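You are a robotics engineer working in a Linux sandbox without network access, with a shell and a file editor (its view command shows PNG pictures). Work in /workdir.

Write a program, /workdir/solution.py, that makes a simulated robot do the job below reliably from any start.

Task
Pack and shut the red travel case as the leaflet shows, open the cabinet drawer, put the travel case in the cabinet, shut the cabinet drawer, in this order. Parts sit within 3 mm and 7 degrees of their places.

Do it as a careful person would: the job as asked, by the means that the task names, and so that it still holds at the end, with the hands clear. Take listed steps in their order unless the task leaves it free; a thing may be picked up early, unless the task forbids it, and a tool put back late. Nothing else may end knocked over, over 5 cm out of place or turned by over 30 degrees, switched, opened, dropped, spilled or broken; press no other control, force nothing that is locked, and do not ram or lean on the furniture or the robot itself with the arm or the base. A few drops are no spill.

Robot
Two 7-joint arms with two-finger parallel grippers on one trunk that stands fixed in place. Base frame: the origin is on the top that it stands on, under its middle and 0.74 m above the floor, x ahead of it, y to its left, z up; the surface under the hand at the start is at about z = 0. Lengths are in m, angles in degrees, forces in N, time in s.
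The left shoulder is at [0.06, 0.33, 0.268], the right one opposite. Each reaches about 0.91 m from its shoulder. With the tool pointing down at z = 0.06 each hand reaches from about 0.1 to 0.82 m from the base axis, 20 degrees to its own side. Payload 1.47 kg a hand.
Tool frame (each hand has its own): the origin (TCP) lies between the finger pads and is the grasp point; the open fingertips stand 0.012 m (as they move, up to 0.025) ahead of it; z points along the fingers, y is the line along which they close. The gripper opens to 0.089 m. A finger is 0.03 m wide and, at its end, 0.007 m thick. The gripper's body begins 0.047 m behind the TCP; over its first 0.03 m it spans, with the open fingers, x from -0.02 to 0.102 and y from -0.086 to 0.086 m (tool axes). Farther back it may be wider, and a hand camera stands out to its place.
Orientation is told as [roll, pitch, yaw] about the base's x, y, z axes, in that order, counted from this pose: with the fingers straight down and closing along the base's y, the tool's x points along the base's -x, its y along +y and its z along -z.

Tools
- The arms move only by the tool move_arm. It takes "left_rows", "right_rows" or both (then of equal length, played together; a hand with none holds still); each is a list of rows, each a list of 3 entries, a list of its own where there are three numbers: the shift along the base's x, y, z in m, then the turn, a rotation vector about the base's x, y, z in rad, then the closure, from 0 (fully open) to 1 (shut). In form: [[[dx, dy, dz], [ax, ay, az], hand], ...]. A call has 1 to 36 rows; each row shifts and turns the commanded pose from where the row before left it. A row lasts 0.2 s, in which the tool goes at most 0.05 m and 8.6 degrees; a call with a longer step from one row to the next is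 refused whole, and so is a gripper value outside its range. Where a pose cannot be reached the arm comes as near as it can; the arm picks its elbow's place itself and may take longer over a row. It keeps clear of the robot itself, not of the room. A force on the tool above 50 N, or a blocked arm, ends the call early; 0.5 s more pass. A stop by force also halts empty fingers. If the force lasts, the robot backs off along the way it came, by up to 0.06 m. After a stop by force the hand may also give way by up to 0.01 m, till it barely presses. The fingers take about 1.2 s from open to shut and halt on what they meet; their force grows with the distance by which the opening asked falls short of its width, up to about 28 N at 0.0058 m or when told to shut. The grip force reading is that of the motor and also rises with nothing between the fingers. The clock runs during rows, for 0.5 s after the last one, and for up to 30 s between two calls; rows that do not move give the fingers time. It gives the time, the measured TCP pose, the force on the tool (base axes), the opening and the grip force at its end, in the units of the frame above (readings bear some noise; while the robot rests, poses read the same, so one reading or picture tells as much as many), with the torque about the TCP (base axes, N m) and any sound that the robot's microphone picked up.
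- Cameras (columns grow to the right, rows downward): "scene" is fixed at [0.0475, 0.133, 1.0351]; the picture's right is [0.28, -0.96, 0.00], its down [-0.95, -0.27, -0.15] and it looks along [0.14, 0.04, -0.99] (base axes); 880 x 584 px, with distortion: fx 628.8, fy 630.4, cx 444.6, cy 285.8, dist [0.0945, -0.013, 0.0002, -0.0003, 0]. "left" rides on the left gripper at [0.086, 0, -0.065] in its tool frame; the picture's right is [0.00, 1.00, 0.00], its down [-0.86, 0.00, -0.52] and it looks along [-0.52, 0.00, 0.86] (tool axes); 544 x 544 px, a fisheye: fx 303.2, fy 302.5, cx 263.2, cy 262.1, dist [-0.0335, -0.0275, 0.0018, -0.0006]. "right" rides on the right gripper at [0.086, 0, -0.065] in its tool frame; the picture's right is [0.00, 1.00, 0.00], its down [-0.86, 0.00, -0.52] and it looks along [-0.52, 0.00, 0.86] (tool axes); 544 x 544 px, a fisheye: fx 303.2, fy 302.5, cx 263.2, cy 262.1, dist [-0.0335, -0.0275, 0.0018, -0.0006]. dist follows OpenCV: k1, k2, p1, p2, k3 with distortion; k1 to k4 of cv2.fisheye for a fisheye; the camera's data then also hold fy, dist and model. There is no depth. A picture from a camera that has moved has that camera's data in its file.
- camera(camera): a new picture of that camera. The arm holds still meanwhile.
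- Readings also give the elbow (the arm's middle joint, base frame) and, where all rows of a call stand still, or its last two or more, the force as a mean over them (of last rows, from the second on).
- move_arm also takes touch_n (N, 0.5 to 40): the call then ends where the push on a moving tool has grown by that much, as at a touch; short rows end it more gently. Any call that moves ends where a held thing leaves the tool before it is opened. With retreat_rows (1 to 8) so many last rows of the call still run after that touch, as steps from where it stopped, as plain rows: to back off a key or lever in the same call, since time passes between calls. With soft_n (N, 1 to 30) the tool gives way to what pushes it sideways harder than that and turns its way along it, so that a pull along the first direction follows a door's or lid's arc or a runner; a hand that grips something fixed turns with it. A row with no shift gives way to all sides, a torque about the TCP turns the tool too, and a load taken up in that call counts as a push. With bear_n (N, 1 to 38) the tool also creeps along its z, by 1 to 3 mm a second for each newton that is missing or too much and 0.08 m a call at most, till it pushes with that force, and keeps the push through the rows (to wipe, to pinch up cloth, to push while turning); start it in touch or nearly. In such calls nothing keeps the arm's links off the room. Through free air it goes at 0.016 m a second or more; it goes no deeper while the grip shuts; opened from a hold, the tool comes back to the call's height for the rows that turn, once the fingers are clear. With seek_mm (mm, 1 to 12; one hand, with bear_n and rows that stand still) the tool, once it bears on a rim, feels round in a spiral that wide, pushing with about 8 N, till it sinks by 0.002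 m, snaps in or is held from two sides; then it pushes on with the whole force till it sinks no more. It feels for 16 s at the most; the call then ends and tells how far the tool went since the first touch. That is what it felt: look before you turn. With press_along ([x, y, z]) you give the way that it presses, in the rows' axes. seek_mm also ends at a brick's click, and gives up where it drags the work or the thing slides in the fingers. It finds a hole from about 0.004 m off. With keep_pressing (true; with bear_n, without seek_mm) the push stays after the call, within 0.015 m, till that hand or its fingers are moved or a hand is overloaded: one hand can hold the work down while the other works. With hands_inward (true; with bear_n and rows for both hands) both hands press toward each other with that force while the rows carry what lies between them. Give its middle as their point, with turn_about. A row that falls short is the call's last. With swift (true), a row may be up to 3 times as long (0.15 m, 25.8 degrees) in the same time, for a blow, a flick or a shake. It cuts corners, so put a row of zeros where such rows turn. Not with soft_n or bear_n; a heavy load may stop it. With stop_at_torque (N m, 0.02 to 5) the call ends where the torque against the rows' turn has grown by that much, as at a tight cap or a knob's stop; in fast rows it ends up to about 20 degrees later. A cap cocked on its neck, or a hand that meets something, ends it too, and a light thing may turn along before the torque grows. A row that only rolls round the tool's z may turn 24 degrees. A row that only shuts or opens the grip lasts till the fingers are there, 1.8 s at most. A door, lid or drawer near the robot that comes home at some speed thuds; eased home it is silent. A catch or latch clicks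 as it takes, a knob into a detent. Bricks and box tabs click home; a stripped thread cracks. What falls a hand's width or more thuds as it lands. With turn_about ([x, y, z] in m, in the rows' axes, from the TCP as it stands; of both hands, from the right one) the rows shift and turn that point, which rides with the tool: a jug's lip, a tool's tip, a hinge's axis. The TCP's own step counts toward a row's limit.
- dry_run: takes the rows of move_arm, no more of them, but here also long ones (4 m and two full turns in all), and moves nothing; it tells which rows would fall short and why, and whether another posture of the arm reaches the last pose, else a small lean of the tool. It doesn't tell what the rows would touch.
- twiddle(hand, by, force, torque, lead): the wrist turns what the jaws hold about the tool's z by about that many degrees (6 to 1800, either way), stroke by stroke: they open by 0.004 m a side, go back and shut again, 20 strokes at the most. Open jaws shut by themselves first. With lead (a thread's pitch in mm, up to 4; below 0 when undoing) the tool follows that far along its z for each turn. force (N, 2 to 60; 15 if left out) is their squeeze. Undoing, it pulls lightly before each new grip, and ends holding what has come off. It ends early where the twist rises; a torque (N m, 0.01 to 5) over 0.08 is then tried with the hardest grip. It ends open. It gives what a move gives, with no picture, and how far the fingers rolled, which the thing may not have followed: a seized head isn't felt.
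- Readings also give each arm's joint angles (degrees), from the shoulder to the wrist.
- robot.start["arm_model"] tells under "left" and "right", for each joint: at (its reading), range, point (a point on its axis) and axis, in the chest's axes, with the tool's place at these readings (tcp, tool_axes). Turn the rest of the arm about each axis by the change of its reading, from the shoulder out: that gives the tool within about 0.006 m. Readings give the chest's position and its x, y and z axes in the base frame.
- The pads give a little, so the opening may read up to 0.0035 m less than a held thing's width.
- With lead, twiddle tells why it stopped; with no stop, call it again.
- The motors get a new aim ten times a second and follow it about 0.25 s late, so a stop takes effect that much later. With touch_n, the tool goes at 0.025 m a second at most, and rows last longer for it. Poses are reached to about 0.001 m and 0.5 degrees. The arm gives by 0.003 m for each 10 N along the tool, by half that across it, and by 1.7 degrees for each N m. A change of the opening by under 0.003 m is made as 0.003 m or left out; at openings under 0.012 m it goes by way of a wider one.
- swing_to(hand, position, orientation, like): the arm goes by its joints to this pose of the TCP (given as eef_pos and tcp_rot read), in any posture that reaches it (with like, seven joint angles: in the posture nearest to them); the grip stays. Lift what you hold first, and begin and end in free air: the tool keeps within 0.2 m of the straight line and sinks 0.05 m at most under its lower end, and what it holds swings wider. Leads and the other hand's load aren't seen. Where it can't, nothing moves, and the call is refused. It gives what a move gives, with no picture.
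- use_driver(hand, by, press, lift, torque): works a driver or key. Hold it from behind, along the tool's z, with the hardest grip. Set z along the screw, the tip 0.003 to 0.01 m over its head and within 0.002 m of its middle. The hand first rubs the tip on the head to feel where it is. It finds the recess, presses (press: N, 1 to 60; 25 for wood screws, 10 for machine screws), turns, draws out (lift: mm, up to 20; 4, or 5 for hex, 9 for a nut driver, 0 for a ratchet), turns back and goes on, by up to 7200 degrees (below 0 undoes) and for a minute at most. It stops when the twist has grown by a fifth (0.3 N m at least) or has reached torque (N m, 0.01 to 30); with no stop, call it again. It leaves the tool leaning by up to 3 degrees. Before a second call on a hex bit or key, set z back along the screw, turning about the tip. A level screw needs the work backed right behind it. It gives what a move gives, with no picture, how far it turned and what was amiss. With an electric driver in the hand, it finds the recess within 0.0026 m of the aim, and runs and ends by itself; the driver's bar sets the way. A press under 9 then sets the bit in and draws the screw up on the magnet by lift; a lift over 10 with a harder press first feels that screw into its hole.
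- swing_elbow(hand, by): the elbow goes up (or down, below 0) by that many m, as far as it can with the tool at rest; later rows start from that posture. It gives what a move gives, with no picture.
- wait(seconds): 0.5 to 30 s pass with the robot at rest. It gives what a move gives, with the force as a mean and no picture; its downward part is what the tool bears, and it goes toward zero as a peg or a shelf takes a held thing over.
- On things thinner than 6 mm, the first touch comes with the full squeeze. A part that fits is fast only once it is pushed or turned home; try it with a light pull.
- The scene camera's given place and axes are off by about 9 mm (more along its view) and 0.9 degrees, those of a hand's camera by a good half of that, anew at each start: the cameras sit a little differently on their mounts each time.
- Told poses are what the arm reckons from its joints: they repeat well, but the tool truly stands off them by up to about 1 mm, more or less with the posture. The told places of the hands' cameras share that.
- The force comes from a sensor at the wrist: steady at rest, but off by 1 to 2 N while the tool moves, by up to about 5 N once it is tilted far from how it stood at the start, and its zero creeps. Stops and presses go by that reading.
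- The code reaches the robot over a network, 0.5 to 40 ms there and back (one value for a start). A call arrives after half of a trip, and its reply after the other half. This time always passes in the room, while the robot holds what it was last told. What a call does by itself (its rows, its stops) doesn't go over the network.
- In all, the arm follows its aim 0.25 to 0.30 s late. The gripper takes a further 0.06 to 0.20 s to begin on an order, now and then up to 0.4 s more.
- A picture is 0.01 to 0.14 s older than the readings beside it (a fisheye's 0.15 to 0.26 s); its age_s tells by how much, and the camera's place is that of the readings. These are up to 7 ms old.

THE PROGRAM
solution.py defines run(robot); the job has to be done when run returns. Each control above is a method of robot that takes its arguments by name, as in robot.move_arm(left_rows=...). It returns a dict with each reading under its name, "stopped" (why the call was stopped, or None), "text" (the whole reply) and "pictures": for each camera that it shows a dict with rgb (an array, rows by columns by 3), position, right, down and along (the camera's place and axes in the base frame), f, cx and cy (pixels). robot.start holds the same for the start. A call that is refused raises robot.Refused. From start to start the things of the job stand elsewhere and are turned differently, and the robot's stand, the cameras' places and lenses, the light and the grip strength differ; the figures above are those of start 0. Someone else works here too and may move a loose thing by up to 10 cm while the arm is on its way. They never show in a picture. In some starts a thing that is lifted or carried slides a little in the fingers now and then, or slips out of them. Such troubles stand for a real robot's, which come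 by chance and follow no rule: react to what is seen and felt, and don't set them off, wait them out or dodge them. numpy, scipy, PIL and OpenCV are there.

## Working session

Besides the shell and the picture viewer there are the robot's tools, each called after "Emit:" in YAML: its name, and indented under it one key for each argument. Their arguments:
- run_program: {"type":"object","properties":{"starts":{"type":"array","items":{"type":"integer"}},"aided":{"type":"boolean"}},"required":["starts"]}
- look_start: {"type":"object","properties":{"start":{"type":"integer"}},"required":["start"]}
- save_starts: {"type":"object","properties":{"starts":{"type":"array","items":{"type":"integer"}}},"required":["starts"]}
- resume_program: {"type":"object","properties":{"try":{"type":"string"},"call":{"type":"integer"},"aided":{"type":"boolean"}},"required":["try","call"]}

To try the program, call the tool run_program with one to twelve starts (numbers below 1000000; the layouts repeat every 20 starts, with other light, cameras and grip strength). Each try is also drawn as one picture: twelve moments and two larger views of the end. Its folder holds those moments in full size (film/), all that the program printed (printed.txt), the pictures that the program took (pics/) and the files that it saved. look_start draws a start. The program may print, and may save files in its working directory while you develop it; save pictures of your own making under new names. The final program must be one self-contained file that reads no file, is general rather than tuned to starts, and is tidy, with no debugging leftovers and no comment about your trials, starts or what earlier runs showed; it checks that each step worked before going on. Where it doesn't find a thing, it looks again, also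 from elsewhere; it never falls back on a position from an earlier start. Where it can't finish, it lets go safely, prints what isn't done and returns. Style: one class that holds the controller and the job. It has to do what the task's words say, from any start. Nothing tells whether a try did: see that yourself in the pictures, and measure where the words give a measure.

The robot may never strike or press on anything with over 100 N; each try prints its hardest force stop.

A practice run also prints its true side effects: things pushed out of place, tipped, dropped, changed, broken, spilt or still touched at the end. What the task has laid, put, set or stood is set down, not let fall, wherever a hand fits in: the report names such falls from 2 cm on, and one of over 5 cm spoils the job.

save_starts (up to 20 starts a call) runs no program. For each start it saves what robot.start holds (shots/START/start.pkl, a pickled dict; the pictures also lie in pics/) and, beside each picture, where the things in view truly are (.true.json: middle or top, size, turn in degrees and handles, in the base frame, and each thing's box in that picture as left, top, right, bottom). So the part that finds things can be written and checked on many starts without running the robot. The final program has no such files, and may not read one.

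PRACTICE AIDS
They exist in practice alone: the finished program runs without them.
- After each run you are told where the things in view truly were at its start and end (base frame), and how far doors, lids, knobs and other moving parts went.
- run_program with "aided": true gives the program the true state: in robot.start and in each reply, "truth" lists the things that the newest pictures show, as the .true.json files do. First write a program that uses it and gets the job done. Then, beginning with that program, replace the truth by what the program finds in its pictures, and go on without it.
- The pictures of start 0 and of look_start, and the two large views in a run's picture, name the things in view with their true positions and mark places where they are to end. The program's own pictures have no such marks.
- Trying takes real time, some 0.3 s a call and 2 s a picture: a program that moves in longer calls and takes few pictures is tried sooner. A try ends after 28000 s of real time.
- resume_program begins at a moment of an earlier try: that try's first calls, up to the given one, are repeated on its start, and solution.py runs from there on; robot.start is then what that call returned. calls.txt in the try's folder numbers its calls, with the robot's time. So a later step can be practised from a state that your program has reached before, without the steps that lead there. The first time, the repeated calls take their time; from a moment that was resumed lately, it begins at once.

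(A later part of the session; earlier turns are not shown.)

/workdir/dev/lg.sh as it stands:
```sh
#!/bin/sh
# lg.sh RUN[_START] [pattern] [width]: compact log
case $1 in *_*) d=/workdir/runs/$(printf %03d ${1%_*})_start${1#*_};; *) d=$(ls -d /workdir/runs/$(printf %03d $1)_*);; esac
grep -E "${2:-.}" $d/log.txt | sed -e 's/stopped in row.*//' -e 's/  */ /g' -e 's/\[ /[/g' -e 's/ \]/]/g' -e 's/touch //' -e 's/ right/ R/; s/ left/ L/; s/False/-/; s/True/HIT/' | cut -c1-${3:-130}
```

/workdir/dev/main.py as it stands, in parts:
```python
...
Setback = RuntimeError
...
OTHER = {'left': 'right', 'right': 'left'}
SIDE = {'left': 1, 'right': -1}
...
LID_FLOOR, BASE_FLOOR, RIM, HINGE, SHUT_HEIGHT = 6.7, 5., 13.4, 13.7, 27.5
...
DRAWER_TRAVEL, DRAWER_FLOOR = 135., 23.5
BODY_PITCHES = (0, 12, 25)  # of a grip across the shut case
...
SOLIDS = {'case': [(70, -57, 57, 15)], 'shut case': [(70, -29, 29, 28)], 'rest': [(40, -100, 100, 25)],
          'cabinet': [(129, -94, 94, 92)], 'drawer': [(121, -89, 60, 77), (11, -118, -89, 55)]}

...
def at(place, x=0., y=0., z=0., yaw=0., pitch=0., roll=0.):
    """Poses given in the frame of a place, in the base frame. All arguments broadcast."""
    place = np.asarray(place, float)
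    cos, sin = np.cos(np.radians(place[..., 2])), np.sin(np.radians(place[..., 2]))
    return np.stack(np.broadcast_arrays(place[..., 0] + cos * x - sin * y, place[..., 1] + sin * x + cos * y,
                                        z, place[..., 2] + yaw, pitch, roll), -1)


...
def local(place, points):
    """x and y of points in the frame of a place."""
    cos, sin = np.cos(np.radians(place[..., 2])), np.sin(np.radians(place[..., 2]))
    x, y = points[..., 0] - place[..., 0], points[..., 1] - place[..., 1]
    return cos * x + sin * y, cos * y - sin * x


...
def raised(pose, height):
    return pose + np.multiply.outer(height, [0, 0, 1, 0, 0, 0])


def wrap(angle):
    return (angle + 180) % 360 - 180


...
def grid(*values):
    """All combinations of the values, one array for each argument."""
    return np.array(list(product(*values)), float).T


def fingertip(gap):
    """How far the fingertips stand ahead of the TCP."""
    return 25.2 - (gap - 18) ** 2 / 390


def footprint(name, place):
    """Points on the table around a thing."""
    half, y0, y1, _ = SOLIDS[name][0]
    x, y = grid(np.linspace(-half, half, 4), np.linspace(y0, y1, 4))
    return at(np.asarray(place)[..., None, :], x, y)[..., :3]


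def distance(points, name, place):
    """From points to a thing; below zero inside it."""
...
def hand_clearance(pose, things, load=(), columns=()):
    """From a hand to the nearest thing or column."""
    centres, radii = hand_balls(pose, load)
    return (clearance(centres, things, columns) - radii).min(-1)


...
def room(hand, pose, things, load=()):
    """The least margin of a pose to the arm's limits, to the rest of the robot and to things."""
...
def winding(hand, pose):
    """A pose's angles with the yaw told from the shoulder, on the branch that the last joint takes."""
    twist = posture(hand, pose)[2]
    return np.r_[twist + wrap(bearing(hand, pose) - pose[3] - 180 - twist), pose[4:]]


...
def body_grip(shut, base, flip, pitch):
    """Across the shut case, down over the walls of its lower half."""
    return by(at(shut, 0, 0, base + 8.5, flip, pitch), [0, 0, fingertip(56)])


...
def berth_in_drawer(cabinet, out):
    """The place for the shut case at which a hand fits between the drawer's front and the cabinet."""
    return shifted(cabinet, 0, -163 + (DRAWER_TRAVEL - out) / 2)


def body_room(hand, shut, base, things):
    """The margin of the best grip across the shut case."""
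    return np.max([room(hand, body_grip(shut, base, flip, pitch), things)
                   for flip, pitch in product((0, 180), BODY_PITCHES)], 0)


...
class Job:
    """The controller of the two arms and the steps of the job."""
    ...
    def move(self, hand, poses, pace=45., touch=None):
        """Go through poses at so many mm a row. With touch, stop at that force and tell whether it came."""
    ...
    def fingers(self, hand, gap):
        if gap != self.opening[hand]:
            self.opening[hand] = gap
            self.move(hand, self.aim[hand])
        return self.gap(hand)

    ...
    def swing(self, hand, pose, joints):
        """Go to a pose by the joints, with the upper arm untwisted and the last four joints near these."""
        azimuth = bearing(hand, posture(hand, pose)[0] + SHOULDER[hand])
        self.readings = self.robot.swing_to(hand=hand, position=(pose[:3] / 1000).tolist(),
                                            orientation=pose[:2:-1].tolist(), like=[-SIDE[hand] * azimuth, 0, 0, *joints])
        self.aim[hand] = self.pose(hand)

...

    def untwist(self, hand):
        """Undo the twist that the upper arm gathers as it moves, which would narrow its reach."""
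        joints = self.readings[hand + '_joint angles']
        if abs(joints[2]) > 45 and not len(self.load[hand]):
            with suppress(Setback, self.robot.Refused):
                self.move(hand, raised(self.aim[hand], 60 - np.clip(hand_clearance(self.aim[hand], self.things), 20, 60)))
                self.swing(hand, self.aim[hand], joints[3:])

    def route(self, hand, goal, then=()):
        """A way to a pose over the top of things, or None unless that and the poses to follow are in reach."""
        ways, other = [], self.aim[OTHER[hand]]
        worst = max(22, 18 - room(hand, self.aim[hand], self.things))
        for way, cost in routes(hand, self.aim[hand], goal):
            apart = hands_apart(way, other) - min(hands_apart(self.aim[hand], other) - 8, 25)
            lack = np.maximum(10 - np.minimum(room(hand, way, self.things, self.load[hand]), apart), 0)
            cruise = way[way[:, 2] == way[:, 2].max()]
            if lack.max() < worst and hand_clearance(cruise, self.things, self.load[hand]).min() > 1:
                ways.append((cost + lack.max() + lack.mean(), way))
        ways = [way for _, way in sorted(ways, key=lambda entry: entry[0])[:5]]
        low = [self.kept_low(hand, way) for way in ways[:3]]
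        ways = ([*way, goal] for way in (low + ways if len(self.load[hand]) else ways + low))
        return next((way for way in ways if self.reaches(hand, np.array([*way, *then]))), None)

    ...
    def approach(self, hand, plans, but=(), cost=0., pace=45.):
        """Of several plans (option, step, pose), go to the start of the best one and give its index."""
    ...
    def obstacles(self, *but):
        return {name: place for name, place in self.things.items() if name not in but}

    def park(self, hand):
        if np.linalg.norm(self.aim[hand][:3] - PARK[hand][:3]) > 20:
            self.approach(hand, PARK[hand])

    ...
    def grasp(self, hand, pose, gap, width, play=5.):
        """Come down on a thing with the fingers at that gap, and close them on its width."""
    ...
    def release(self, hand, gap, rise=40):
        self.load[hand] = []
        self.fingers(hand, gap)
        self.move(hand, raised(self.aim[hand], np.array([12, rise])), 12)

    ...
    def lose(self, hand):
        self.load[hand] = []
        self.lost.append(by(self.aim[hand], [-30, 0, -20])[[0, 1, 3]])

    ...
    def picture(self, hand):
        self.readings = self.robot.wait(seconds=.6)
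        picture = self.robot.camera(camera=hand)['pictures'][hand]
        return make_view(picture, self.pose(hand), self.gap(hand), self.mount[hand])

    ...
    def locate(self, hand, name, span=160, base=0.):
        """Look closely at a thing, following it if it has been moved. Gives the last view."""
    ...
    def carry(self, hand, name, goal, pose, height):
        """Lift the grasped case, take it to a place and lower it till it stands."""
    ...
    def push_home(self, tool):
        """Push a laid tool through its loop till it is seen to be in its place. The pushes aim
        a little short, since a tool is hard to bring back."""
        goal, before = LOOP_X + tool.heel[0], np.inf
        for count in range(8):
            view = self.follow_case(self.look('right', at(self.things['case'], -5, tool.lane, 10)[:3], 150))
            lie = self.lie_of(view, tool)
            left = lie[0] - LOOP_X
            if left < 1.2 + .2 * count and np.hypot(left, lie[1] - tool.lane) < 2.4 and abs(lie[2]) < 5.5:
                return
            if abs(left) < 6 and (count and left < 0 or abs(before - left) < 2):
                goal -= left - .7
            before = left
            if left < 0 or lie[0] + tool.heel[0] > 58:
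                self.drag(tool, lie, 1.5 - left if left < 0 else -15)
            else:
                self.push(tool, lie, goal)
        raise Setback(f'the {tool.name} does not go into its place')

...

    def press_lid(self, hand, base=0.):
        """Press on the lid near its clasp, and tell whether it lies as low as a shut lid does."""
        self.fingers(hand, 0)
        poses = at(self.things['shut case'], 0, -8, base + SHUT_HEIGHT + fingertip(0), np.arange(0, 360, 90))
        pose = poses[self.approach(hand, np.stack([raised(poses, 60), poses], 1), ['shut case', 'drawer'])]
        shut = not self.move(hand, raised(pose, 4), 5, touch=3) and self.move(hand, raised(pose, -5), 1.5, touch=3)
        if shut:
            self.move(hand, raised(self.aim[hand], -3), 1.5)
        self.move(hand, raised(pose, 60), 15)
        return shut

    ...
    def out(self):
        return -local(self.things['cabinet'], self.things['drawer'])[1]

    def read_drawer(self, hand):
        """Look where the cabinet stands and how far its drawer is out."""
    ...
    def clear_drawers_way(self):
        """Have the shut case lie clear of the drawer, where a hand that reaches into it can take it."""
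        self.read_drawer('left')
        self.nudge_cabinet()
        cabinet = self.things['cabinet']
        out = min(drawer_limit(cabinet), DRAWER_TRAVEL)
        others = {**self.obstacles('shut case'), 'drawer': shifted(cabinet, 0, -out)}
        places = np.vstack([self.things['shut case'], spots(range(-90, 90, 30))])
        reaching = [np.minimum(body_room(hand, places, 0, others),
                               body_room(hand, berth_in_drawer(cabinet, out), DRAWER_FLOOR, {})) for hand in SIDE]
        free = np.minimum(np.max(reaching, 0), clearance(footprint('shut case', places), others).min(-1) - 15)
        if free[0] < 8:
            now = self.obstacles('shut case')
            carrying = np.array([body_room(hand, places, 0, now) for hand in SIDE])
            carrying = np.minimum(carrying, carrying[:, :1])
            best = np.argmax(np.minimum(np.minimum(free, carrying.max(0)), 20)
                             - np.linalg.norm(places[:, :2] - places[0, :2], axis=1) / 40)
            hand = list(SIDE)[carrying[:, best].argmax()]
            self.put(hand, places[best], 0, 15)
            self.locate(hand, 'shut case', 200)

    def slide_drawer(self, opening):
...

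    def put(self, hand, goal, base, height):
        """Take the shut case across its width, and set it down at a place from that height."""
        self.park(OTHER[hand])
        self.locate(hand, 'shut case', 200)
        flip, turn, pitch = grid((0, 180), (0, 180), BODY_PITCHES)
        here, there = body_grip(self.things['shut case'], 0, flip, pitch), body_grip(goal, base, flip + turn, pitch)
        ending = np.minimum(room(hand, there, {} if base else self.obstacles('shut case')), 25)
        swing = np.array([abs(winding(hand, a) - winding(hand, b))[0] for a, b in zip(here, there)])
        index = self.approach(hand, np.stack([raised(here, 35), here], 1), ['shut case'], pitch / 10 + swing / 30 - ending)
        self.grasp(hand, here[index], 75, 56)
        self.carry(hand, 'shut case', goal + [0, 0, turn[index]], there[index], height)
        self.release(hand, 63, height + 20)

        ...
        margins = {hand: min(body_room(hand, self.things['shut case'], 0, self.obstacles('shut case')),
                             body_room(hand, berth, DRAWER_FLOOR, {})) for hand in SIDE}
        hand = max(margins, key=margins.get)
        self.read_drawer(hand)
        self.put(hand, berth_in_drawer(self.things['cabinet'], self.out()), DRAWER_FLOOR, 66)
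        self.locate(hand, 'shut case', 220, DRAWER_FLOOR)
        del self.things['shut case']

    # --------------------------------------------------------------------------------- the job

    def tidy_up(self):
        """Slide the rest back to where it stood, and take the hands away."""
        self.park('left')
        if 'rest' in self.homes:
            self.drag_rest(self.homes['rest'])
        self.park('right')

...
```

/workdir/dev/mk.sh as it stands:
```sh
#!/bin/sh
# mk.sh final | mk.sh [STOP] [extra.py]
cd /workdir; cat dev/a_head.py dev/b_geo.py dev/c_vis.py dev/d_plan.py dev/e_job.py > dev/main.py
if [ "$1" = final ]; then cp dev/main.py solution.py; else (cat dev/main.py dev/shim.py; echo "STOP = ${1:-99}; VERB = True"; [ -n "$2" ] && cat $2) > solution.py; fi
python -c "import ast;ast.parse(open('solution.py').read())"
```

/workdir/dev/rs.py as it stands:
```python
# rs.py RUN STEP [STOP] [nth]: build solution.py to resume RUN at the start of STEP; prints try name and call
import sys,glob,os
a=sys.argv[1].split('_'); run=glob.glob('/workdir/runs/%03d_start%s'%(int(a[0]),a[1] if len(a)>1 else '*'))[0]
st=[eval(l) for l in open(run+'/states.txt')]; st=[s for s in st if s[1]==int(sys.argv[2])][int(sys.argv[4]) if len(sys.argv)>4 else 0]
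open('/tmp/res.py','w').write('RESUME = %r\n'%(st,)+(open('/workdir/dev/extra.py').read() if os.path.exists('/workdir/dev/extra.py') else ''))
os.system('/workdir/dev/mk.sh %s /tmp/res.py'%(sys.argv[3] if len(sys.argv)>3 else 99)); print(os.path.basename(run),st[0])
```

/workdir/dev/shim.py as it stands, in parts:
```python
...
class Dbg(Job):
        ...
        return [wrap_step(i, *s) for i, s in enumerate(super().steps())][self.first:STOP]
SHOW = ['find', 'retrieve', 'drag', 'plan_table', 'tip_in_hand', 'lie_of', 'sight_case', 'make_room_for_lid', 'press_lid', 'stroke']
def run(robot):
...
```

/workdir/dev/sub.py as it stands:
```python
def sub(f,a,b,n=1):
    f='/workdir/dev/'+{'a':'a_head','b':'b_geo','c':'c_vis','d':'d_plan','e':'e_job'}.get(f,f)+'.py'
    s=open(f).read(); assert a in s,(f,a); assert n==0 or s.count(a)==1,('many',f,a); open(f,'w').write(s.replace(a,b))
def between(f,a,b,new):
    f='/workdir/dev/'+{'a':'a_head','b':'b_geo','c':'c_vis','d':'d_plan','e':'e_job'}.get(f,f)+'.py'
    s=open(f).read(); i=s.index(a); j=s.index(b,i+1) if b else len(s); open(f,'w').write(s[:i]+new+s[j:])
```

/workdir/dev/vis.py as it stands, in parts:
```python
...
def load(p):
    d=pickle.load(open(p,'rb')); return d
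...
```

View /workdir/v/a.png

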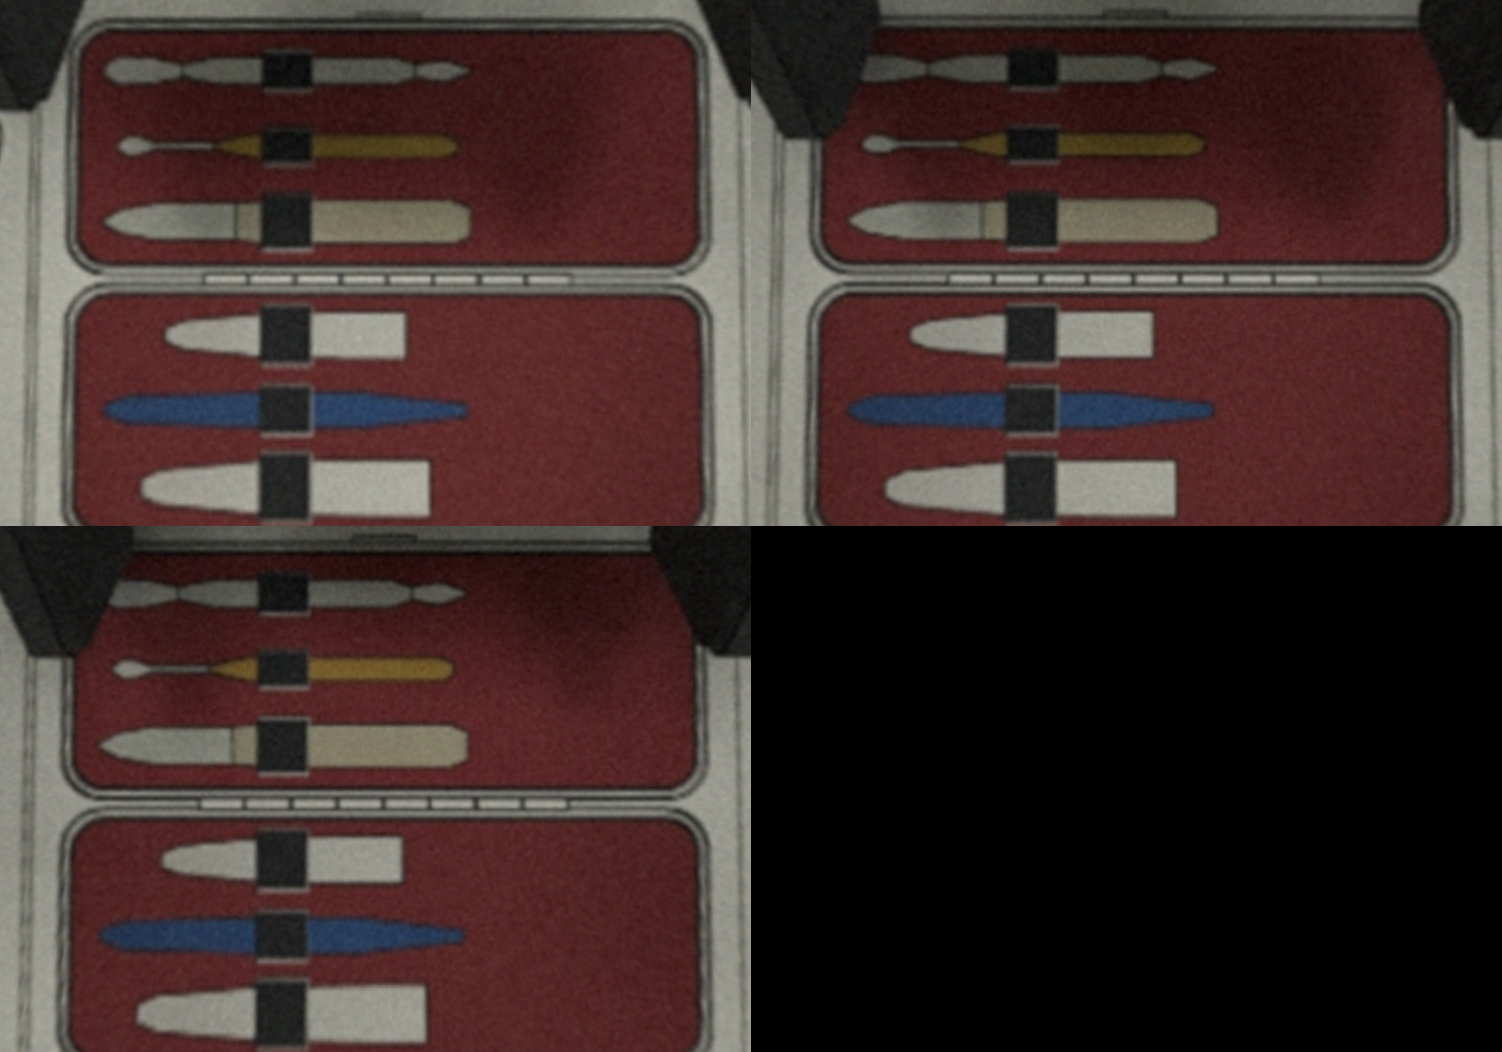

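```bash
cd /workdir && cat > /tmp/ed.py <<'E'
exec(open('dev/sub.py').read())
between('e','    def untwist(','    def route(','''    def untwist(self, hand):
        """Undo the twist that the upper arm gathers as it moves, which would narrow its reach.
        The hand strays meanwhile, so it first rises, the higher the more twist there is."""
        joints, pose = self.readings[hand + '_joint angles'], self.aim[hand]
        if abs(joints[2]) > 45 and not len(self.load[hand]):
            rise = max(60 - max(hand_clearance(pose, self.things), 20), min(4 * abs(joints[2]) - 130, 300) - pose[2], 0)
            with suppress(Setback, self.robot.Refused):
                self.move(hand, raised(pose, rise))
                self.swing(hand, self.aim[hand], joints[3:])

''')
sub('e',"left < 1.2 + .2 * count and np.hypot(left, lie[1] - tool.lane) < 2.4","left < 1.1 + .15 * count and np.hypot(left, lie[1] - tool.lane) < 2.2 + .05 * count")
E
python /tmp/ed.py
cat > dev/x_casedrop.py <<'E'
_travel = Job.travel
def travel(self, hand, goal, then=(), pace=45.):
    if len(self.load[hand]) and CDROPS and goal[2] > 100:
        left = CDROPS.pop(0)
        way = np.array(self.route(hand, goal, then)); print('   way', way[::3, :4].round().tolist())
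        way = np.vstack([np.linspace(a, np.r_[b[:3], a[3] + wrap(b[3] - a[3]), b[4:]], 6)[:-1] for a, b in zip(way, way[1:])])
        k = np.argmax(np.linalg.norm(way[:, :2] - goal[:2], axis=1) <= left)
        self.move(hand, way[:k + 1:3].tolist() + [way[k]], pace); print('   drop at', self.aim[hand])
        self.fingers(hand, 64); self.lose(hand); self.move(hand, raised(self.aim[hand], 30)); self.fingers(hand, 0)
        self.picture(hand); print('   TRUE', self.T['travel case'], self.T['travel case lid'].get('now'))
        raise Setback('TEST drop')
    return _travel(self, hand, goal, then, pace)
Dbg.travel = travel
E
cp dev/x_casedrop.py dev/extra.py; echo "CDROPS = [220, 150, 120, 100, 80]" >> dev/extra.py; python dev/rs.py 67_25 14 15
```

```text
067_start25 632
```

Emit:
resume_program:
  try: "067_start25"
  call: 632
  aided: true

```text
start 25: the program ran to its end; ended at 1120 s after 140 calls; force stops 1, the hardest at 50 N; side effects: none; picture: runs/069_start25/film.png
truly, at the start (base frame, m): travel case middle [0.358, -0.07, 0.007], turned 7.0 degrees; knurled cuticle pusher middle [0.301, -0.208, 0.02], turned -91.0 degrees; brass ear pick middle [0.397, -0.21, 0.02], turned -91.0 degrees; pocket nail file middle [0.333, -0.208, 0.02], turned -91.0 degrees; fingernail clipper middle [0.269, -0.207, 0.021], turned -91.0 degrees; slant tweezers middle [0.429, -0.21, 0.021], turned -91.0 degrees; toenail clipper middle [0.365, -0.209, 0.022], turned -91.0 degrees; cabinet drawer middle [0.425, 0.261, 0.034], slid to 0.0 (shut 0.0, open 0.135); one drawer cabinet middle [0.454, 0.26, 0.046], turned -93.0 degrees; toenail clipper elastic middle [0.338, -0.088, 0.008], slid to -0.0 (shut 0.0, open 0.004); slant tweezers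 elastic middle [0.336, -0.072, 0.007], slid to -0.0 (shut 0.0, open 0.004); fingernail clipper elastic middle [0.334, -0.056, 0.007], slid to -0.0 (shut 0.0, open 0.004); tool rest middle [0.349, -0.209, 0.009], turned -91.0 degrees; pocket nail file elastic middle [0.331, -0.032, 0.009], slid to -0.0 (shut 0.0, open 0.004); brass ear pick elastic middle [0.328, -0.015, 0.009], slid to -0.0 (shut 0.0, open 0.004); travel case lid middle [0.35, -0.013, 0.004], turned to 180.0 degrees (shut 0.0, open 180.0)
truly, at the end (base frame, m): travel case middle [0.303, 0.209, 0.052], turned -93.0 degrees; cabinet drawer middle [0.296, 0.269, 0.034], slid to 0.1287 (shut 0.0, open 0.135); cabinet top [0.303, 0.268, 0.023], turned -93.0 degrees; travel case lid middle [0.304, 0.215, 0.067], turned to -0.0 degrees (shut 0.0, open 180.0); one drawer cabinet middle [0.453, 0.261, 0.046], turned -93.0 degrees; tool rest middle [0.368, -0.208, 0.009], turned -91.0 degrees; manicure leaflet middle [0.656, -0.149, 0.133], turned -100.0 degrees
truly, parts that move: cabinet drawer slides from 0 (shut) to 135 (open) mm: 0 at the start, 0 to 135 on the way, 128.7 at the end; toenail clipper elastic slides from 0 (shut) to 4 (open) mm: -0 at the start, -0 to 0.5 on the way, 0 at the end; slant tweezers elastic slides from 0 (shut) to 4 (open) mm: -0 at the start, -0 to 0.4 on the way, 0.3 at the end; fingernail clipper elastic slides from 0 (shut) to 4 (open) mm: -0 at the start, -0 to 0.4 on the way, -0 at the end; pocket nail file elastic slides from 0 (shut) to 4 (open) mm: -0 at the start, -0 to 0.3 on the way, 0.3 at the end; brass ear pick elastic slides from 0 (shut) to 4 (open) mm: -0 at the start, -0 to 0.3 on the way, 0.3 at the end; travel case lid turns from 0 (shut) to 180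 (open) degrees: 180 at the start, -0 to 181 on the way, -0 at the end; knurled cuticle pusher elastic slides from 0 (shut) to 4 (open) mm: -0 at the start, -0 to 0.3 on the way, 0.3 at the end
put the case in the drawer: TEST drop
put the case in the drawer: TEST drop
put the case in the drawer: the left arm stopped: stopped in row 1 (left hand): the force on the tool passed its limit at 50 N (the readings are from after the stop); the commanded pose is now the measured one
put the case in the drawer: the left arm stopped: stopped in row 5 (left hand): the held thing left the tool; the commanded pose is now the measured one
put the case in the drawer: TEST drop
put the case in the drawer: the left arm finds no way there
Not done: put the case in the drawer
```

```bash
cd /workdir && dev/lg.sh 69 "==|way|drop|TRUE|match shut|closed|HIT|put the|MOVED" 260
```

```text
== 14 put the case in the drawer call 632 t=939 real 0
 match shut case [350.5 -2.2 -138.] d [0. -2. 0.] 0.88
 closed L [357.4 3.7 27.6 41.9 24.7 0.1] gap 56.0 grip 27.7 F [1.8 0.7 0.2]
 way [[357.0, 4.0, 40.0, 42.0], [349.0, 38.0, 40.0, -314.0], [331.0, 107.0, 132.0, -306.0], [305.0, 210.0, 132.0, -289.0], [287.0, 278.0, 117.0, 87.0]]
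 drop at [341.5 65.6 132.5 -311.2 25. 0.]
 closed L [341.2 66.4 161.9 48.6 24.9 -0.1] gap 0.0 grip 22.5 F [1.8 0.5 -0.6]
 MOVED caset [-21 63 0] 9; pushk [-25 63 0] 8; pickb [-23 65 0] 10; filep [-22 67 0] 10; clipf [-21 67 0] 9; twees [-23 66 0] 9; clipt [-25 64 0] 9
 TRUE {'name': 'travel case', 'centre': [0.33, 0.06, 0.007], 'size': [0.14, 0.056, 0.013], 'yaw': -129.0, 'tilt': 0, 'foot_top_z': [0.0, 0.013]} -0.0
put the case in the drawer: TEST drop
== 14 put the case in the drawer call 657 t=970 real 17
 match shut case [330.2 60.8 -489.2] d [4. -11. 2.] 0.85
 closed L [331.2 60.8 29.9 51. 0. 0.1] gap 56.0 grip 27.5 F [-0.1 0.1 0.2]
 way [[330.0, 61.0, 42.0, -309.0], [330.0, 61.0, 134.0, -309.0], [309.0, 165.0, 134.0, -295.0], [287.0, 269.0, 134.0, -273.0]]
 drop at [317.2 123.4 134.5 -301. 0. 0.]
 closed L [318.2 123.8 164.6 59.2 0. 0.] gap 0.0 grip 22.4 F [0. 0.5 0.]
 MOVED caset [-18 41 31] 36; pushk [-35 23 38] 33; pickb [-32 32 37] 29; filep [-26 44 39] 35; clipf [-31 -1 12] 31; twees [-30 40 40] 36; clipt [-37 -17 14] 40
 TRUE {'name': 'travel case', 'centre': [0.312, 0.101, 0.038], 'size': [0.14, 0.056, 0.013], 'yaw': -93.0, 'tilt': 29, 'foot_top_z': [-0.001, 0.077]} -0.0
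put the case in the drawer: TEST drop
== 14 put the case in the drawer call 684 t=1006 real 33
 match shut case [303.8 102.7 -444.5] d [24.6 -0.8 36.5] 0.69
put the case in the drawer: the L arm stopped: 
== 14 put the case in the drawer call 699 t=1030 real 45
 MOVED caset [3 -14 -31] 1; pushk [3 -7 -38] 2; pickb [3 -8 -37] 2; filep [2 -6 -39] 1; clipf [3 -19 -12] 3; twees [2 -12 -40] 1; clipt [4 -19 -14] 2; drawc [5 0 0] 0
 match shut case [314.3 87.5 -452.] d [16.2 9. -7.5] 0.78
 closed L [313.2 78.6 27.9 -91.8 25. 0.1] gap 56.0 grip 27.3 F [-1.4 0.5 -0.2]
 way [[314.0, 78.0, 85.0, -452.0], [309.0, 115.0, 132.0, -94.0], [293.0, 224.0, 132.0, -94.0]]
put the case in the drawer: the L arm stopped: 
== 14 put the case in the drawer call 723 t=1061 real 59
 MOVED clipf [-15 8 0] -17; clipt [-2 3 0] -8
 match shut case [314. 87.5 -94.1] d [-0. 0. -2.] 0.90
 closed L [313. 87. 29.9 85.9 -0.2 0.] gap 56.0 grip 27.1 F [-0.3 0.4 0.]
 way [[314.0, 87.0, 87.0, 86.0], [309.0, 124.0, 134.0, -276.0], [294.0, 233.0, 134.0, -275.0]]
 drop at [302.2 175. 134.5 -276.2 0. 0.]
 closed L [301.4 174.6 163.7 83.9 0. 0.] gap 0.0 grip 15.7 F [0. 0.2 -0.2]
 MOVED caset [-11 122 45] 1; pushk [-11 125 38] 2; pickb [-11 125 39] 3; filep [-12 126 38] 1; clipf [3 149 48] -7; twees [-11 122 40] 1; clipt [-8 172 39] 1
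 TRUE {'name': 'travel case', 'centre': [0.303, 0.209, 0.052], 'size': [0.14, 0.056, 0.013], 'yaw': -93.0, 'tilt': 20, 'foot_top_z': [0.022, 0.082]} -0.0
put the case in the drawer: TEST drop
== 14 put the case in the drawer call 748 t=1094 real 75
 match shut case [290.3 204.4 -456.2] d [-28. -15. 0.] 0.57
 match shut case [301.6 216.3 -455.2] d [-13. 10. 1.] 0.57
 match shut case [294.6 218.8 -457.7] d [-1.9 -7.2 -2.5] 0.50
put the case in the drawer: the L arm finds no way there
Not done: put the case in the drawer
```

View /workdir/runs/069_start25/film.png

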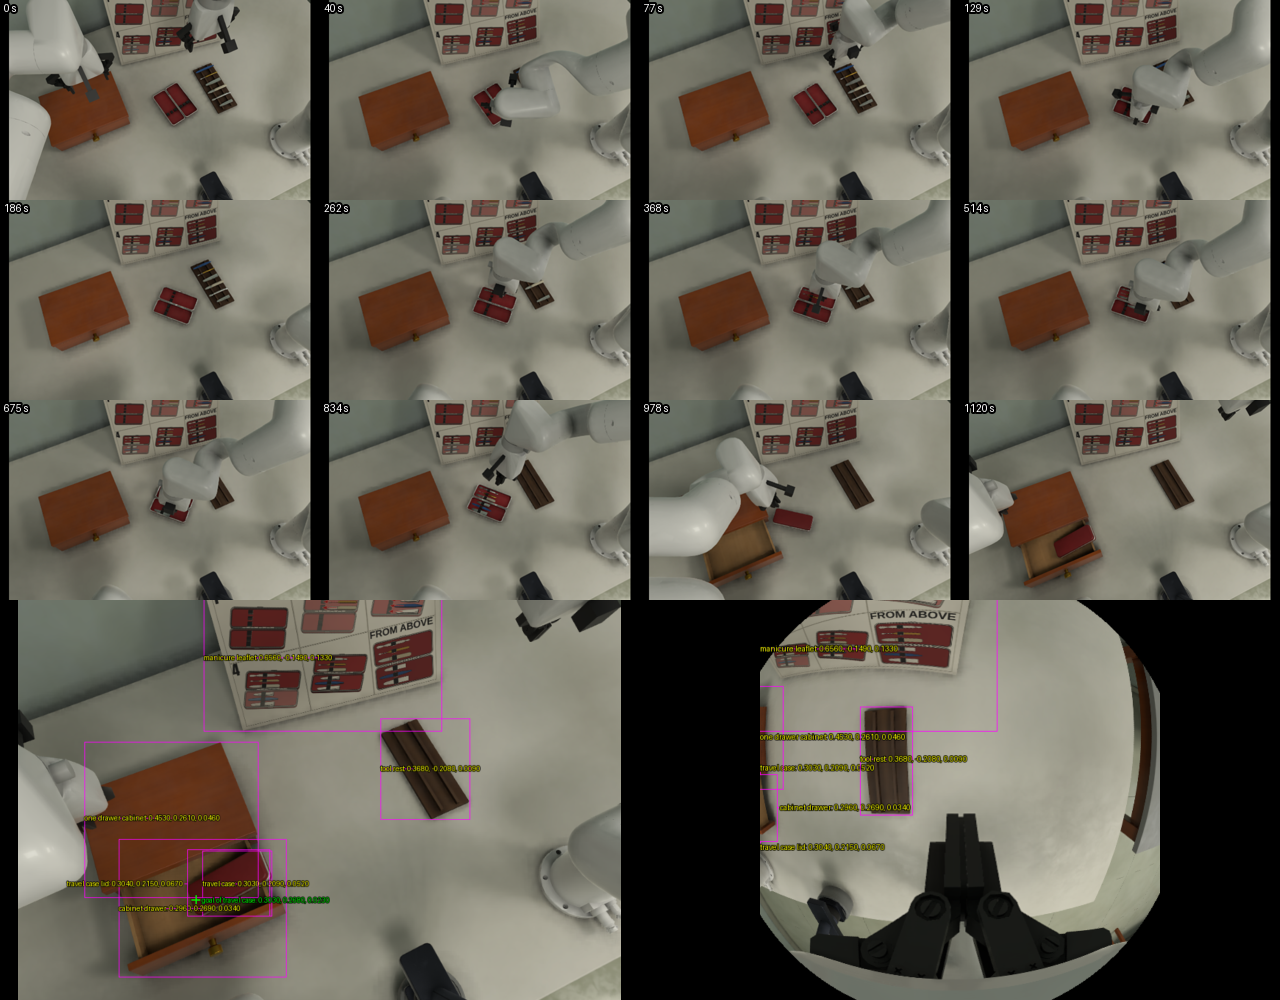

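```bash
cd /workdir && cat > /tmp/ed.py <<'E'
exec(open('dev/sub.py').read())
between('e','    def put(self, hand, goal','    # --------------------------------------------------------------------------------- the job','''    def sight_shut_case(self, hand):
        """Look at the shut case and give the height of its underside; after a fall, feel for that."""
        self.park(OTHER[hand])
        base = DRAWER_FLOOR * (distance(at(self.things['shut case']), 'drawer', self.things['drawer']) < 0)
        self.locate(hand, 'shut case', 200, base)
        if self.lost:
            self.fingers(hand, 0)
            poses = at(self.things['shut case'], 0, 0, 105 + fingertip(0), np.arange(0, 360, 45))
            self.move(hand, raised(poses[self.approach(hand, poses[:, None])], -82), 3, touch=2)
            base = max(self.pose(hand)[2] - fingertip(0) - SHUT_HEIGHT, 0)
            self.move(hand, raised(self.aim[hand], 60), 15)
            self.locate(hand, 'shut case', 200, base)
        return base

    def put(self, hand, base, goal, floor, height):
        """Take the shut case across its width, and set it down on a floor from that height."""
        flip, turn, pitch = grid((0, 180), (0, 180), BODY_PITCHES)
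        here, there = body_grip(self.things['shut case'], base, flip, pitch), body_grip(goal, floor, flip + turn, pitch)
        ending = np.minimum(room(hand, there, {} if floor else self.obstacles('shut case')), 25)
        swing = np.array([abs(winding(hand, a) - winding(hand, b))[0] for a, b in zip(here, there)])
        index = self.approach(hand, np.stack([raised(here, 35 + (base > 5) * 25), here], 1),
                              ['shut case'] + ['drawer'] * (base > 5), pitch / 10 + swing / 30 - ending)
        self.grasp(hand, here[index], 66 if base > 5 else 75, 56)
        self.lost.clear()
        self.carry(hand, 'shut case', goal + [0, 0, turn[index]], there[index], height)
        self.release(hand, 63, height + 20)

    def stow_case(self):
        """Set the shut case down in the open drawer, and see that it lies there."""
        berth = berth_in_drawer(self.things['cabinet'], self.out())
        margins = {hand: min(body_room(hand, self.things['shut case'], 0, self.obstacles('shut case')),
                             body_room(hand, berth, DRAWER_FLOOR, {})) for hand in SIDE}
        hand = max(margins, key=margins.get)
        self.read_drawer(hand)
        for _ in range(3):
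            base = self.sight_shut_case(hand)
            x, y = local(self.things['drawer'], footprint('shut case', self.things['shut case']))
            if abs(base - DRAWER_FLOOR) < 6 and abs(x).max() < 110 and y.min() > -80:
                del self.things['shut case']
                return
            self.put(hand, base, berth_in_drawer(self.things['cabinet'], self.out()), DRAWER_FLOOR, 66)
        raise Setback('the case does not lie in the drawer')

''')
sub('e','''            self.put(hand, places[best], 0, 15)
            self.locate(hand, 'shut case', 200)
''','''            self.put(hand, self.sight_shut_case(hand), places[best], 0, 15)
            self.sight_shut_case(hand)
''')
sub('e','def press_lid(self, hand, base=0.):','def press_lid(self, hand):')
sub('e','base + SHUT_HEIGHT + fingertip(0), np.arange(0, 360, 90))','SHUT_HEIGHT + fingertip(0), np.arange(0, 360, 90))')
sub('e',"np.stack([raised(poses, 60), poses], 1), ['shut case', 'drawer'])]","np.stack([raised(poses, 60), poses], 1), ['shut case'])]")
sub('shim',"'press_lid', 'stroke']","'press_lid', 'stroke', 'sight_shut_case']")
E
python /tmp/ed.py; cp dev/x_casedrop.py dev/extra.py; echo "CDROPS = [150, 95, 15]" >> dev/extra.py; python dev/rs.py 67_25 14 16
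```

```text
067_start25 632
```

Emit:
resume_program:
  try: "067_start25"
  call: 632
  aided: true

```text
start 25: the program crashed; ended at 950 s after 11 calls; force stops 0; side effects: none; picture: runs/070_start25/film.png
truly, at the start (base frame, m): travel case middle [0.358, -0.07, 0.007], turned 7.0 degrees; knurled cuticle pusher middle [0.301, -0.208, 0.02], turned -91.0 degrees; brass ear pick middle [0.397, -0.21, 0.02], turned -91.0 degrees; pocket nail file middle [0.333, -0.208, 0.02], turned -91.0 degrees; fingernail clipper middle [0.269, -0.207, 0.021], turned -91.0 degrees; slant tweezers middle [0.429, -0.21, 0.021], turned -91.0 degrees; toenail clipper middle [0.365, -0.209, 0.022], turned -91.0 degrees; cabinet drawer middle [0.425, 0.261, 0.034], slid to 0.0 (shut 0.0, open 0.135); one drawer cabinet middle [0.454, 0.26, 0.046], turned -93.0 degrees; toenail clipper elastic middle [0.338, -0.088, 0.008], slid to -0.0 (shut 0.0, open 0.004); slant tweezers elastic middle [0.336, -0.072, 0.007], slid to -0.0 (shut 0.0, open 0.004); fingernail clipper elastic middle [0.334, -0.056, 0.007], slid to -0.0 (shut 0.0, open 0.004); tool rest middle [0.349, -0.209, 0.009], turned -91.0 degrees; pocket nail file elastic middle [0.331, -0.032, 0.009], slid to -0.0 (shut 0.0, open 0.004); brass ear pick elastic middle [0.328, -0.015, 0.009], slid to -0.0 (shut 0.0, open 0.004); travel case lid middle [0.35, -0.013, 0.004], turned to 180.0 degrees (shut 0.0, open 180.0)
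truly, at the end (base frame, m): travel case middle [0.351, -0.003, 0.007], turned -138.0 degrees; cabinet drawer middle [0.29, 0.269, 0.034], slid to 0.135 (shut 0.0, open 0.135); cabinet top [0.297, 0.269, 0.023], turned -93.0 degrees; travel case lid middle [0.351, -0.003, 0.023], turned to -0.0 degrees (shut 0.0, open 180.0); tool rest middle [0.368, -0.208, 0.009], turned -91.0 degrees; manicure leaflet middle [0.656, -0.149, 0.133], turned -100.0 degrees; one drawer cabinet middle [0.454, 0.261, 0.046], turned -93.0 degrees
truly, parts that move: cabinet drawer slides from 0 (shut) to 135 (open) mm: 0 at the start, 0 to 135 on the way, 135 at the end; toenail clipper elastic slides from 0 (shut) to 4 (open) mm: -0 at the start, -0 to -0 on the way, -0 at the end; slant tweezers elastic slides from 0 (shut) to 4 (open) mm: -0 at the start, -0 to -0 on the way, -0 at the end; fingernail clipper elastic slides from 0 (shut) to 4 (open) mm: -0 at the start, -0 to -0 on the way, -0 at the end; pocket nail file elastic slides from 0 (shut) to 4 (open) mm: -0 at the start, -0 to -0 on the way, -0 at the end; brass ear pick elastic slides from 0 (shut) to 4 (open) mm: -0 at the start, -0 to -0 on the way, -0 at the end; travel case lid turns from 0 (shut) to 180 (open) degrees: 180 at the start, -0 to 180 on the way, -0 at the end
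Traceback (most recent call last):
  File "solution.py", line 1759, in run
    try: Dbg(robot).run()
         ~~~~~~~~~~~~~~^^
  File "solution.py", line 1735, in run
    super().run()
    ~~~~~~~~~~~^^
  File "solution.py", line 1621, in run
    step()
    ~~~~^^
  File "solution.py", line 1741, in f
    print('==', index, name, 'call', self.robot.n, 't=%.0f' % self.readings['time'], 'real %.0f' % (_time.time() - T0)); step()
                                                                                                                         ~~~~^^
  File "solution.py", line 1590, in stow_case
    self.put(hand, base, berth_in_drawer(self.things['cabinet'], self.out()), DRAWER_FLOOR, 66)
    ~~~~~~~~^^^^^^^^^^^^^^^^^^^^^^^^^^^^^^^^^^^^^^^^^^^^^^^^^^^^^^^^^^^^^^^^^^^^^^^^^^^^^^^^^^^
  File "solution.py", line 1571, in put
    ['shut case'] + ['drawer'] * (base > 5), pitch / 10 + swing / 30 - ending)
                    ~~~~~~~~~~~^~~~~~~~~~~~
TypeError: can't multiply sequence by non-int of type 'numpy.bool'
```

```bash
cd /workdir && dev/lg.sh 70 "==|drop|TRUE|match shut|closed|HIT|put the|MOVED|sight" 230
```

```text
== 14 put the case in the drawer call 632 t=939 real 0
 match shut case [350.5 -2.2 -138.] d [0. -2. 0.] 0.88
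 sight_shut_case 0.0
```

```bash
cd /workdir && cat > /tmp/ed.py <<'E'
exec(open('dev/sub.py').read())
sub('e','''        index = self.approach(hand, np.stack([raised(here, 35 + (base > 5) * 25), here], 1),
                              ['shut case'] + ['drawer'] * (base > 5), pitch / 10 + swing / 30 - ending)
        self.grasp(hand, here[index], 66 if base > 5 else 75, 56)
''','''        above, gap, but = (35, 75, ['shut case']) if base < 5 else (60, 66, ['shut case', 'drawer'])
        index = self.approach(hand, np.stack([raised(here, above), here], 1), but, pitch / 10 + swing / 30 - ending)
        self.grasp(hand, here[index], gap, 56)
''')
E
python /tmp/ed.py; python dev/rs.py 67_25 14 16
```

```text
067_start25 632
```

Emit:
resume_program:
  try: "067_start25"
  call: 632
  aided: true

```text
start 25: the program crashed; ended at 1014 s after 58 calls; force stops 0; side effects: mc case is still touched; mc lid is still touched; picture: runs/071_start25/film.png
truly, at the start (base frame, m): travel case middle [0.358, -0.07, 0.007], turned 7.0 degrees; knurled cuticle pusher middle [0.301, -0.208, 0.02], turned -91.0 degrees; brass ear pick middle [0.397, -0.21, 0.02], turned -91.0 degrees; pocket nail file middle [0.333, -0.208, 0.02], turned -91.0 degrees; fingernail clipper middle [0.269, -0.207, 0.021], turned -91.0 degrees; slant tweezers middle [0.429, -0.21, 0.021], turned -91.0 degrees; toenail clipper middle [0.365, -0.209, 0.022], turned -91.0 degrees; cabinet drawer middle [0.425, 0.261, 0.034], slid to 0.0 (shut 0.0, open 0.135); one drawer cabinet middle [0.454, 0.26, 0.046], turned -93.0 degrees; toenail clipper elastic middle [0.338, -0.088, 0.008], slid to -0.0 (shut 0.0, open 0.004); slant tweezers elastic middle [0.336, -0.072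, 0.007], slid to -0.0 (shut 0.0, open 0.004); fingernail clipper elastic middle [0.334, -0.056, 0.007], slid to -0.0 (shut 0.0, open 0.004); tool rest middle [0.349, -0.209, 0.009], turned -91.0 degrees; pocket nail file elastic middle [0.331, -0.032, 0.009], slid to -0.0 (shut 0.0, open 0.004); brass ear pick elastic middle [0.328, -0.015, 0.009], slid to -0.0 (shut 0.0, open 0.004); travel case lid middle [0.35, -0.013, 0.004], turned to 180.0 degrees (shut 0.0, open 180.0)
truly, at the end (base frame, m): travel case middle [0.311, 0.084, 0.019], turned -110.0 degrees; cabinet drawer middle [0.29, 0.269, 0.034], slid to 0.135 (shut 0.0, open 0.135); travel case lid middle [0.311, 0.084, 0.035], turned to -0.0 degrees (shut 0.0, open 180.0); one drawer cabinet middle [0.454, 0.261, 0.046], turned -93.0 degrees; tool rest middle [0.368, -0.208, 0.009], turned -91.0 degrees; manicure leaflet middle [0.656, -0.149, 0.133], turned -100.0 degrees
truly, parts that move: cabinet drawer slides from 0 (shut) to 135 (open) mm: 0 at the start, 0 to 135 on the way, 135 at the end; toenail clipper elastic slides from 0 (shut) to 4 (open) mm: -0 at the start, -0 to -0 on the way, -0 at the end; slant tweezers elastic slides from 0 (shut) to 4 (open) mm: -0 at the start, -0 to -0 on the way, -0 at the end; fingernail clipper elastic slides from 0 (shut) to 4 (open) mm: -0 at the start, -0 to -0 on the way, -0 at the end; pocket nail file elastic slides from 0 (shut) to 4 (open) mm: -0 at the start, -0 to -0 on the way, -0 at the end; brass ear pick elastic slides from 0 (shut) to 4 (open) mm: -0 at the start, -0 to -0 on the way, -0 at the end; travel case lid turns from 0 (shut) to 180 (open) degrees: 180 at the start, -0 to 180 on the way, -0 at the end
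put the case in the drawer: TEST drop
Traceback (most recent call last):
  File "solution.py", line 1759, in run
    try: Dbg(robot).run()
         ~~~~~~~~~~~~~~^^
  File "solution.py", line 1735, in run
    super().run()
    ~~~~~~~~~~~^^
  File "solution.py", line 1621, in run
    step()
    ~~~~^^
  File "solution.py", line 1741, in f
    print('==', index, name, 'call', self.robot.n, 't=%.0f' % self.readings['time'], 'real %.0f' % (_time.time() - T0)); step()
                                                                                                                         ~~~~^^
  File "solution.py", line 1590, in stow_case
    self.put(hand, base, berth_in_drawer(self.things['cabinet'], self.out()), DRAWER_FLOOR, 66)
    ~~~~~~~~^^^^^^^^^^^^^^^^^^^^^^^^^^^^^^^^^^^^^^^^^^^^^^^^^^^^^^^^^^^^^^^^^^^^^^^^^^^^^^^^^^^
  File "solution.py", line 1574, in put
    self.carry(hand, 'shut case', goal + [0, 0, turn[index]], there[index], height)
    ~~~~~~~~~~^^^^^^^^^^^^^^^^^^^^^^^^^^^^^^^^^^^^^^^^^^^^^^^^^^^^^^^^^^^^^^^^^^^^^
  File "solution.py", line 1037, in carry
    self.approach(hand, raised(pose, height), [name, 'drawer', 'cabinet'], pace=25)
    ~~~~~~~~~~~~~^^^^^^^^^^^^^^^^^^^^^^^^^^^^^^^^^^^^^^^^^^^^^^^^^^^^^^^^^^^^^^^^^^
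  File "solution.py", line 825, in approach
    if self.travel(hand, plans[index, 0], plans[index, 1:], pace):
       ~~~~~~~~~~~^^^^^^^^^^^^^^^^^^^^^^^^^^^^^^^^^^^^^^^^^^^^^^^
  File "solution.py", line 1767, in travel
    way = np.array(self.route(hand, goal, then)); print('   way', way[::3, :4].round().tolist())
                                                                  ~~~^^^^^^^^^
IndexError: too many indices for array: array is 0-dimensional, but 2 were indexed
```

```bash
cd /workdir && dev/lg.sh 71 "==|drop|TRUE|match shut|closed|HIT|put the|MOVED|sight" 230
```

```text
== 14 put the case in the drawer call 632 t=939 real 0
 match shut case [350.5 -2.2 -138.] d [0. -2. 0.] 0.88
 sight_shut_case 0.0
 closed L [357.4 3.9 27.6 42. 25.3 -0.1] gap 56.0 grip 27.7 F [1.9 0.4 0.2]
 drop at [323.9 133.7 132.5 -301.6 25. 0.]
 closed L [323. 134. 162.1 58.5 25.2 0.] gap 0.0 grip 21.6 F [1.7 0.4 0.]
 MOVED caset [-40 87 0] 28
 TRUE {'name': 'travel case', 'centre': [0.311, 0.084, 0.007], 'size': [0.14, 0.056, 0.013], 'yaw': -110.0, 'tilt': 0, 'foot_top_z': [0.0, 0.013]} -0.0
put the case in the drawer: TEST drop
== 14 put the case in the drawer call 658 t=972 real 21
 match shut case [310.6 84.1 -470.1] d [41.3 10.2 11.5] 0.89
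 match shut case [311. 85. -470.1] d [-1. 0. 0.] 0.88
 match shut case [310.6 84.1 -470.1] d [1. -0. 0.] 0.89
 closed L [302.6 145.8 122.1 98.7 18. 0.1] gap 0.0 grip 23.3 F [0.5 0. 0.7]
 match shut case [310.6 84.1 -470.1] d [-0. 0. 0.] 0.89
 sight_shut_case 0
 closed L [310.6 82.9 29.9 69.8 0.1 0.] gap 56.0 grip 27.8 F [0. 0.4 0.6]
```

```bash
cd /workdir && cat > /tmp/ed.py <<'E'
exec(open('dev/sub.py').read())
sub('a',"""'drawer': [(121, -89, 60, 77), (11, -118, -89, 55)]}""","""'drawer': [(108, -89, 60, 63), (121, -89, -72, 77), (11, -118, -89, 55)]}""")
sub('e',"worst = max(22, 18 - room(hand, self.aim[hand], self.things))","worst = max(22, 18 - room(hand, self.aim[hand], self.things, self.load[hand]))")
sub('e',"DRAWER_FLOOR, 66)","DRAWER_FLOOR, 53)")
sub('e',"self.release(hand, 63, height + 20)","self.release(hand, 63, height + 30)")
sub('x_casedrop',"goal[2] > 100:","goal[2] > 90 and self.route(hand, goal, then):")
E
python /tmp/ed.py; cp dev/x_casedrop.py dev/extra.py; echo "CDROPS = [150, 95, 15]" >> dev/extra.py; python dev/rs.py 67_25 14 16
```

```text
067_start25 632
```

Emit:
resume_program:
  try: "067_start25"
  call: 632
  aided: true

```text
start 25: the program ran to its end; ended at 1148 s after 164 calls; force stops 0; side effects: none; picture: runs/072_start25/film.png
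truly, at the start (base frame, m): travel case middle [0.358, -0.07, 0.007], turned 7.0 degrees; knurled cuticle pusher middle [0.301, -0.208, 0.02], turned -91.0 degrees; brass ear pick middle [0.397, -0.21, 0.02], turned -91.0 degrees; pocket nail file middle [0.333, -0.208, 0.02], turned -91.0 degrees; fingernail clipper middle [0.269, -0.207, 0.021], turned -91.0 degrees; slant tweezers middle [0.429, -0.21, 0.021], turned -91.0 degrees; toenail clipper middle [0.365, -0.209, 0.022], turned -91.0 degrees; cabinet drawer middle [0.425, 0.261, 0.034], slid to 0.0 (shut 0.0, open 0.135); one drawer cabinet middle [0.454, 0.26, 0.046], turned -93.0 degrees; toenail clipper elastic middle [0.338, -0.088, 0.008], slid to -0.0 (shut 0.0, open 0.004); slant tweezers elastic middle [0.336, -0.072, 0.007], slid to -0.0 (shut 0.0, open 0.004); fingernail clipper elastic middle [0.334, -0.056, 0.007], slid to -0.0 (shut 0.0, open 0.004); tool rest middle [0.349, -0.209, 0.009], turned -91.0 degrees; pocket nail file elastic middle [0.331, -0.032, 0.009], slid to -0.0 (shut 0.0, open 0.004); brass ear pick elastic middle [0.328, -0.015, 0.009], slid to -0.0 (shut 0.0, open 0.004); travel case lid middle [0.35, -0.013, 0.004], turned to 180.0 degrees (shut 0.0, open 180.0)
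truly, at the end (base frame, m): cabinet drawer middle [0.415, 0.265, 0.034], slid to 0.0099 (shut 0.0, open 0.135); one drawer cabinet middle [0.454, 0.262, 0.046], turned -94.0 degrees
truly, parts that move: cabinet drawer slides from 0 (shut) to 135 (open) mm: 0 at the start, 0 to 135 on the way, 9.9 at the end; toenail clipper elastic slides from 0 (shut) to 4 (open) mm: -0 at the start, -0 to -0 on the way, -0 at the end; slant tweezers elastic slides from 0 (shut) to 4 (open) mm: -0 at the start, -0 to -0 on the way, -0 at the end; fingernail clipper elastic slides from 0 (shut) to 4 (open) mm: -0 at the start, -0 to -0 on the way, -0 at the end; pocket nail file elastic slides from 0 (shut) to 4 (open) mm: -0 at the start, -0 to -0 on the way, -0 at the end; brass ear pick elastic slides from 0 (shut) to 4 (open) mm: -0 at the start, -0 to -0 on the way, -0 at the end; travel case lid turns from 0 (shut) to 180 (open) degrees: 180 at the start, -0 to 180 on the way, -0 at the end
put the case in the drawer: TEST drop
put the case in the drawer: TEST drop
put the case in the drawer: the left arm stopped: stopped in row 4 (left hand): the held thing left the tool; the commanded pose is now the measured one
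Done.
```

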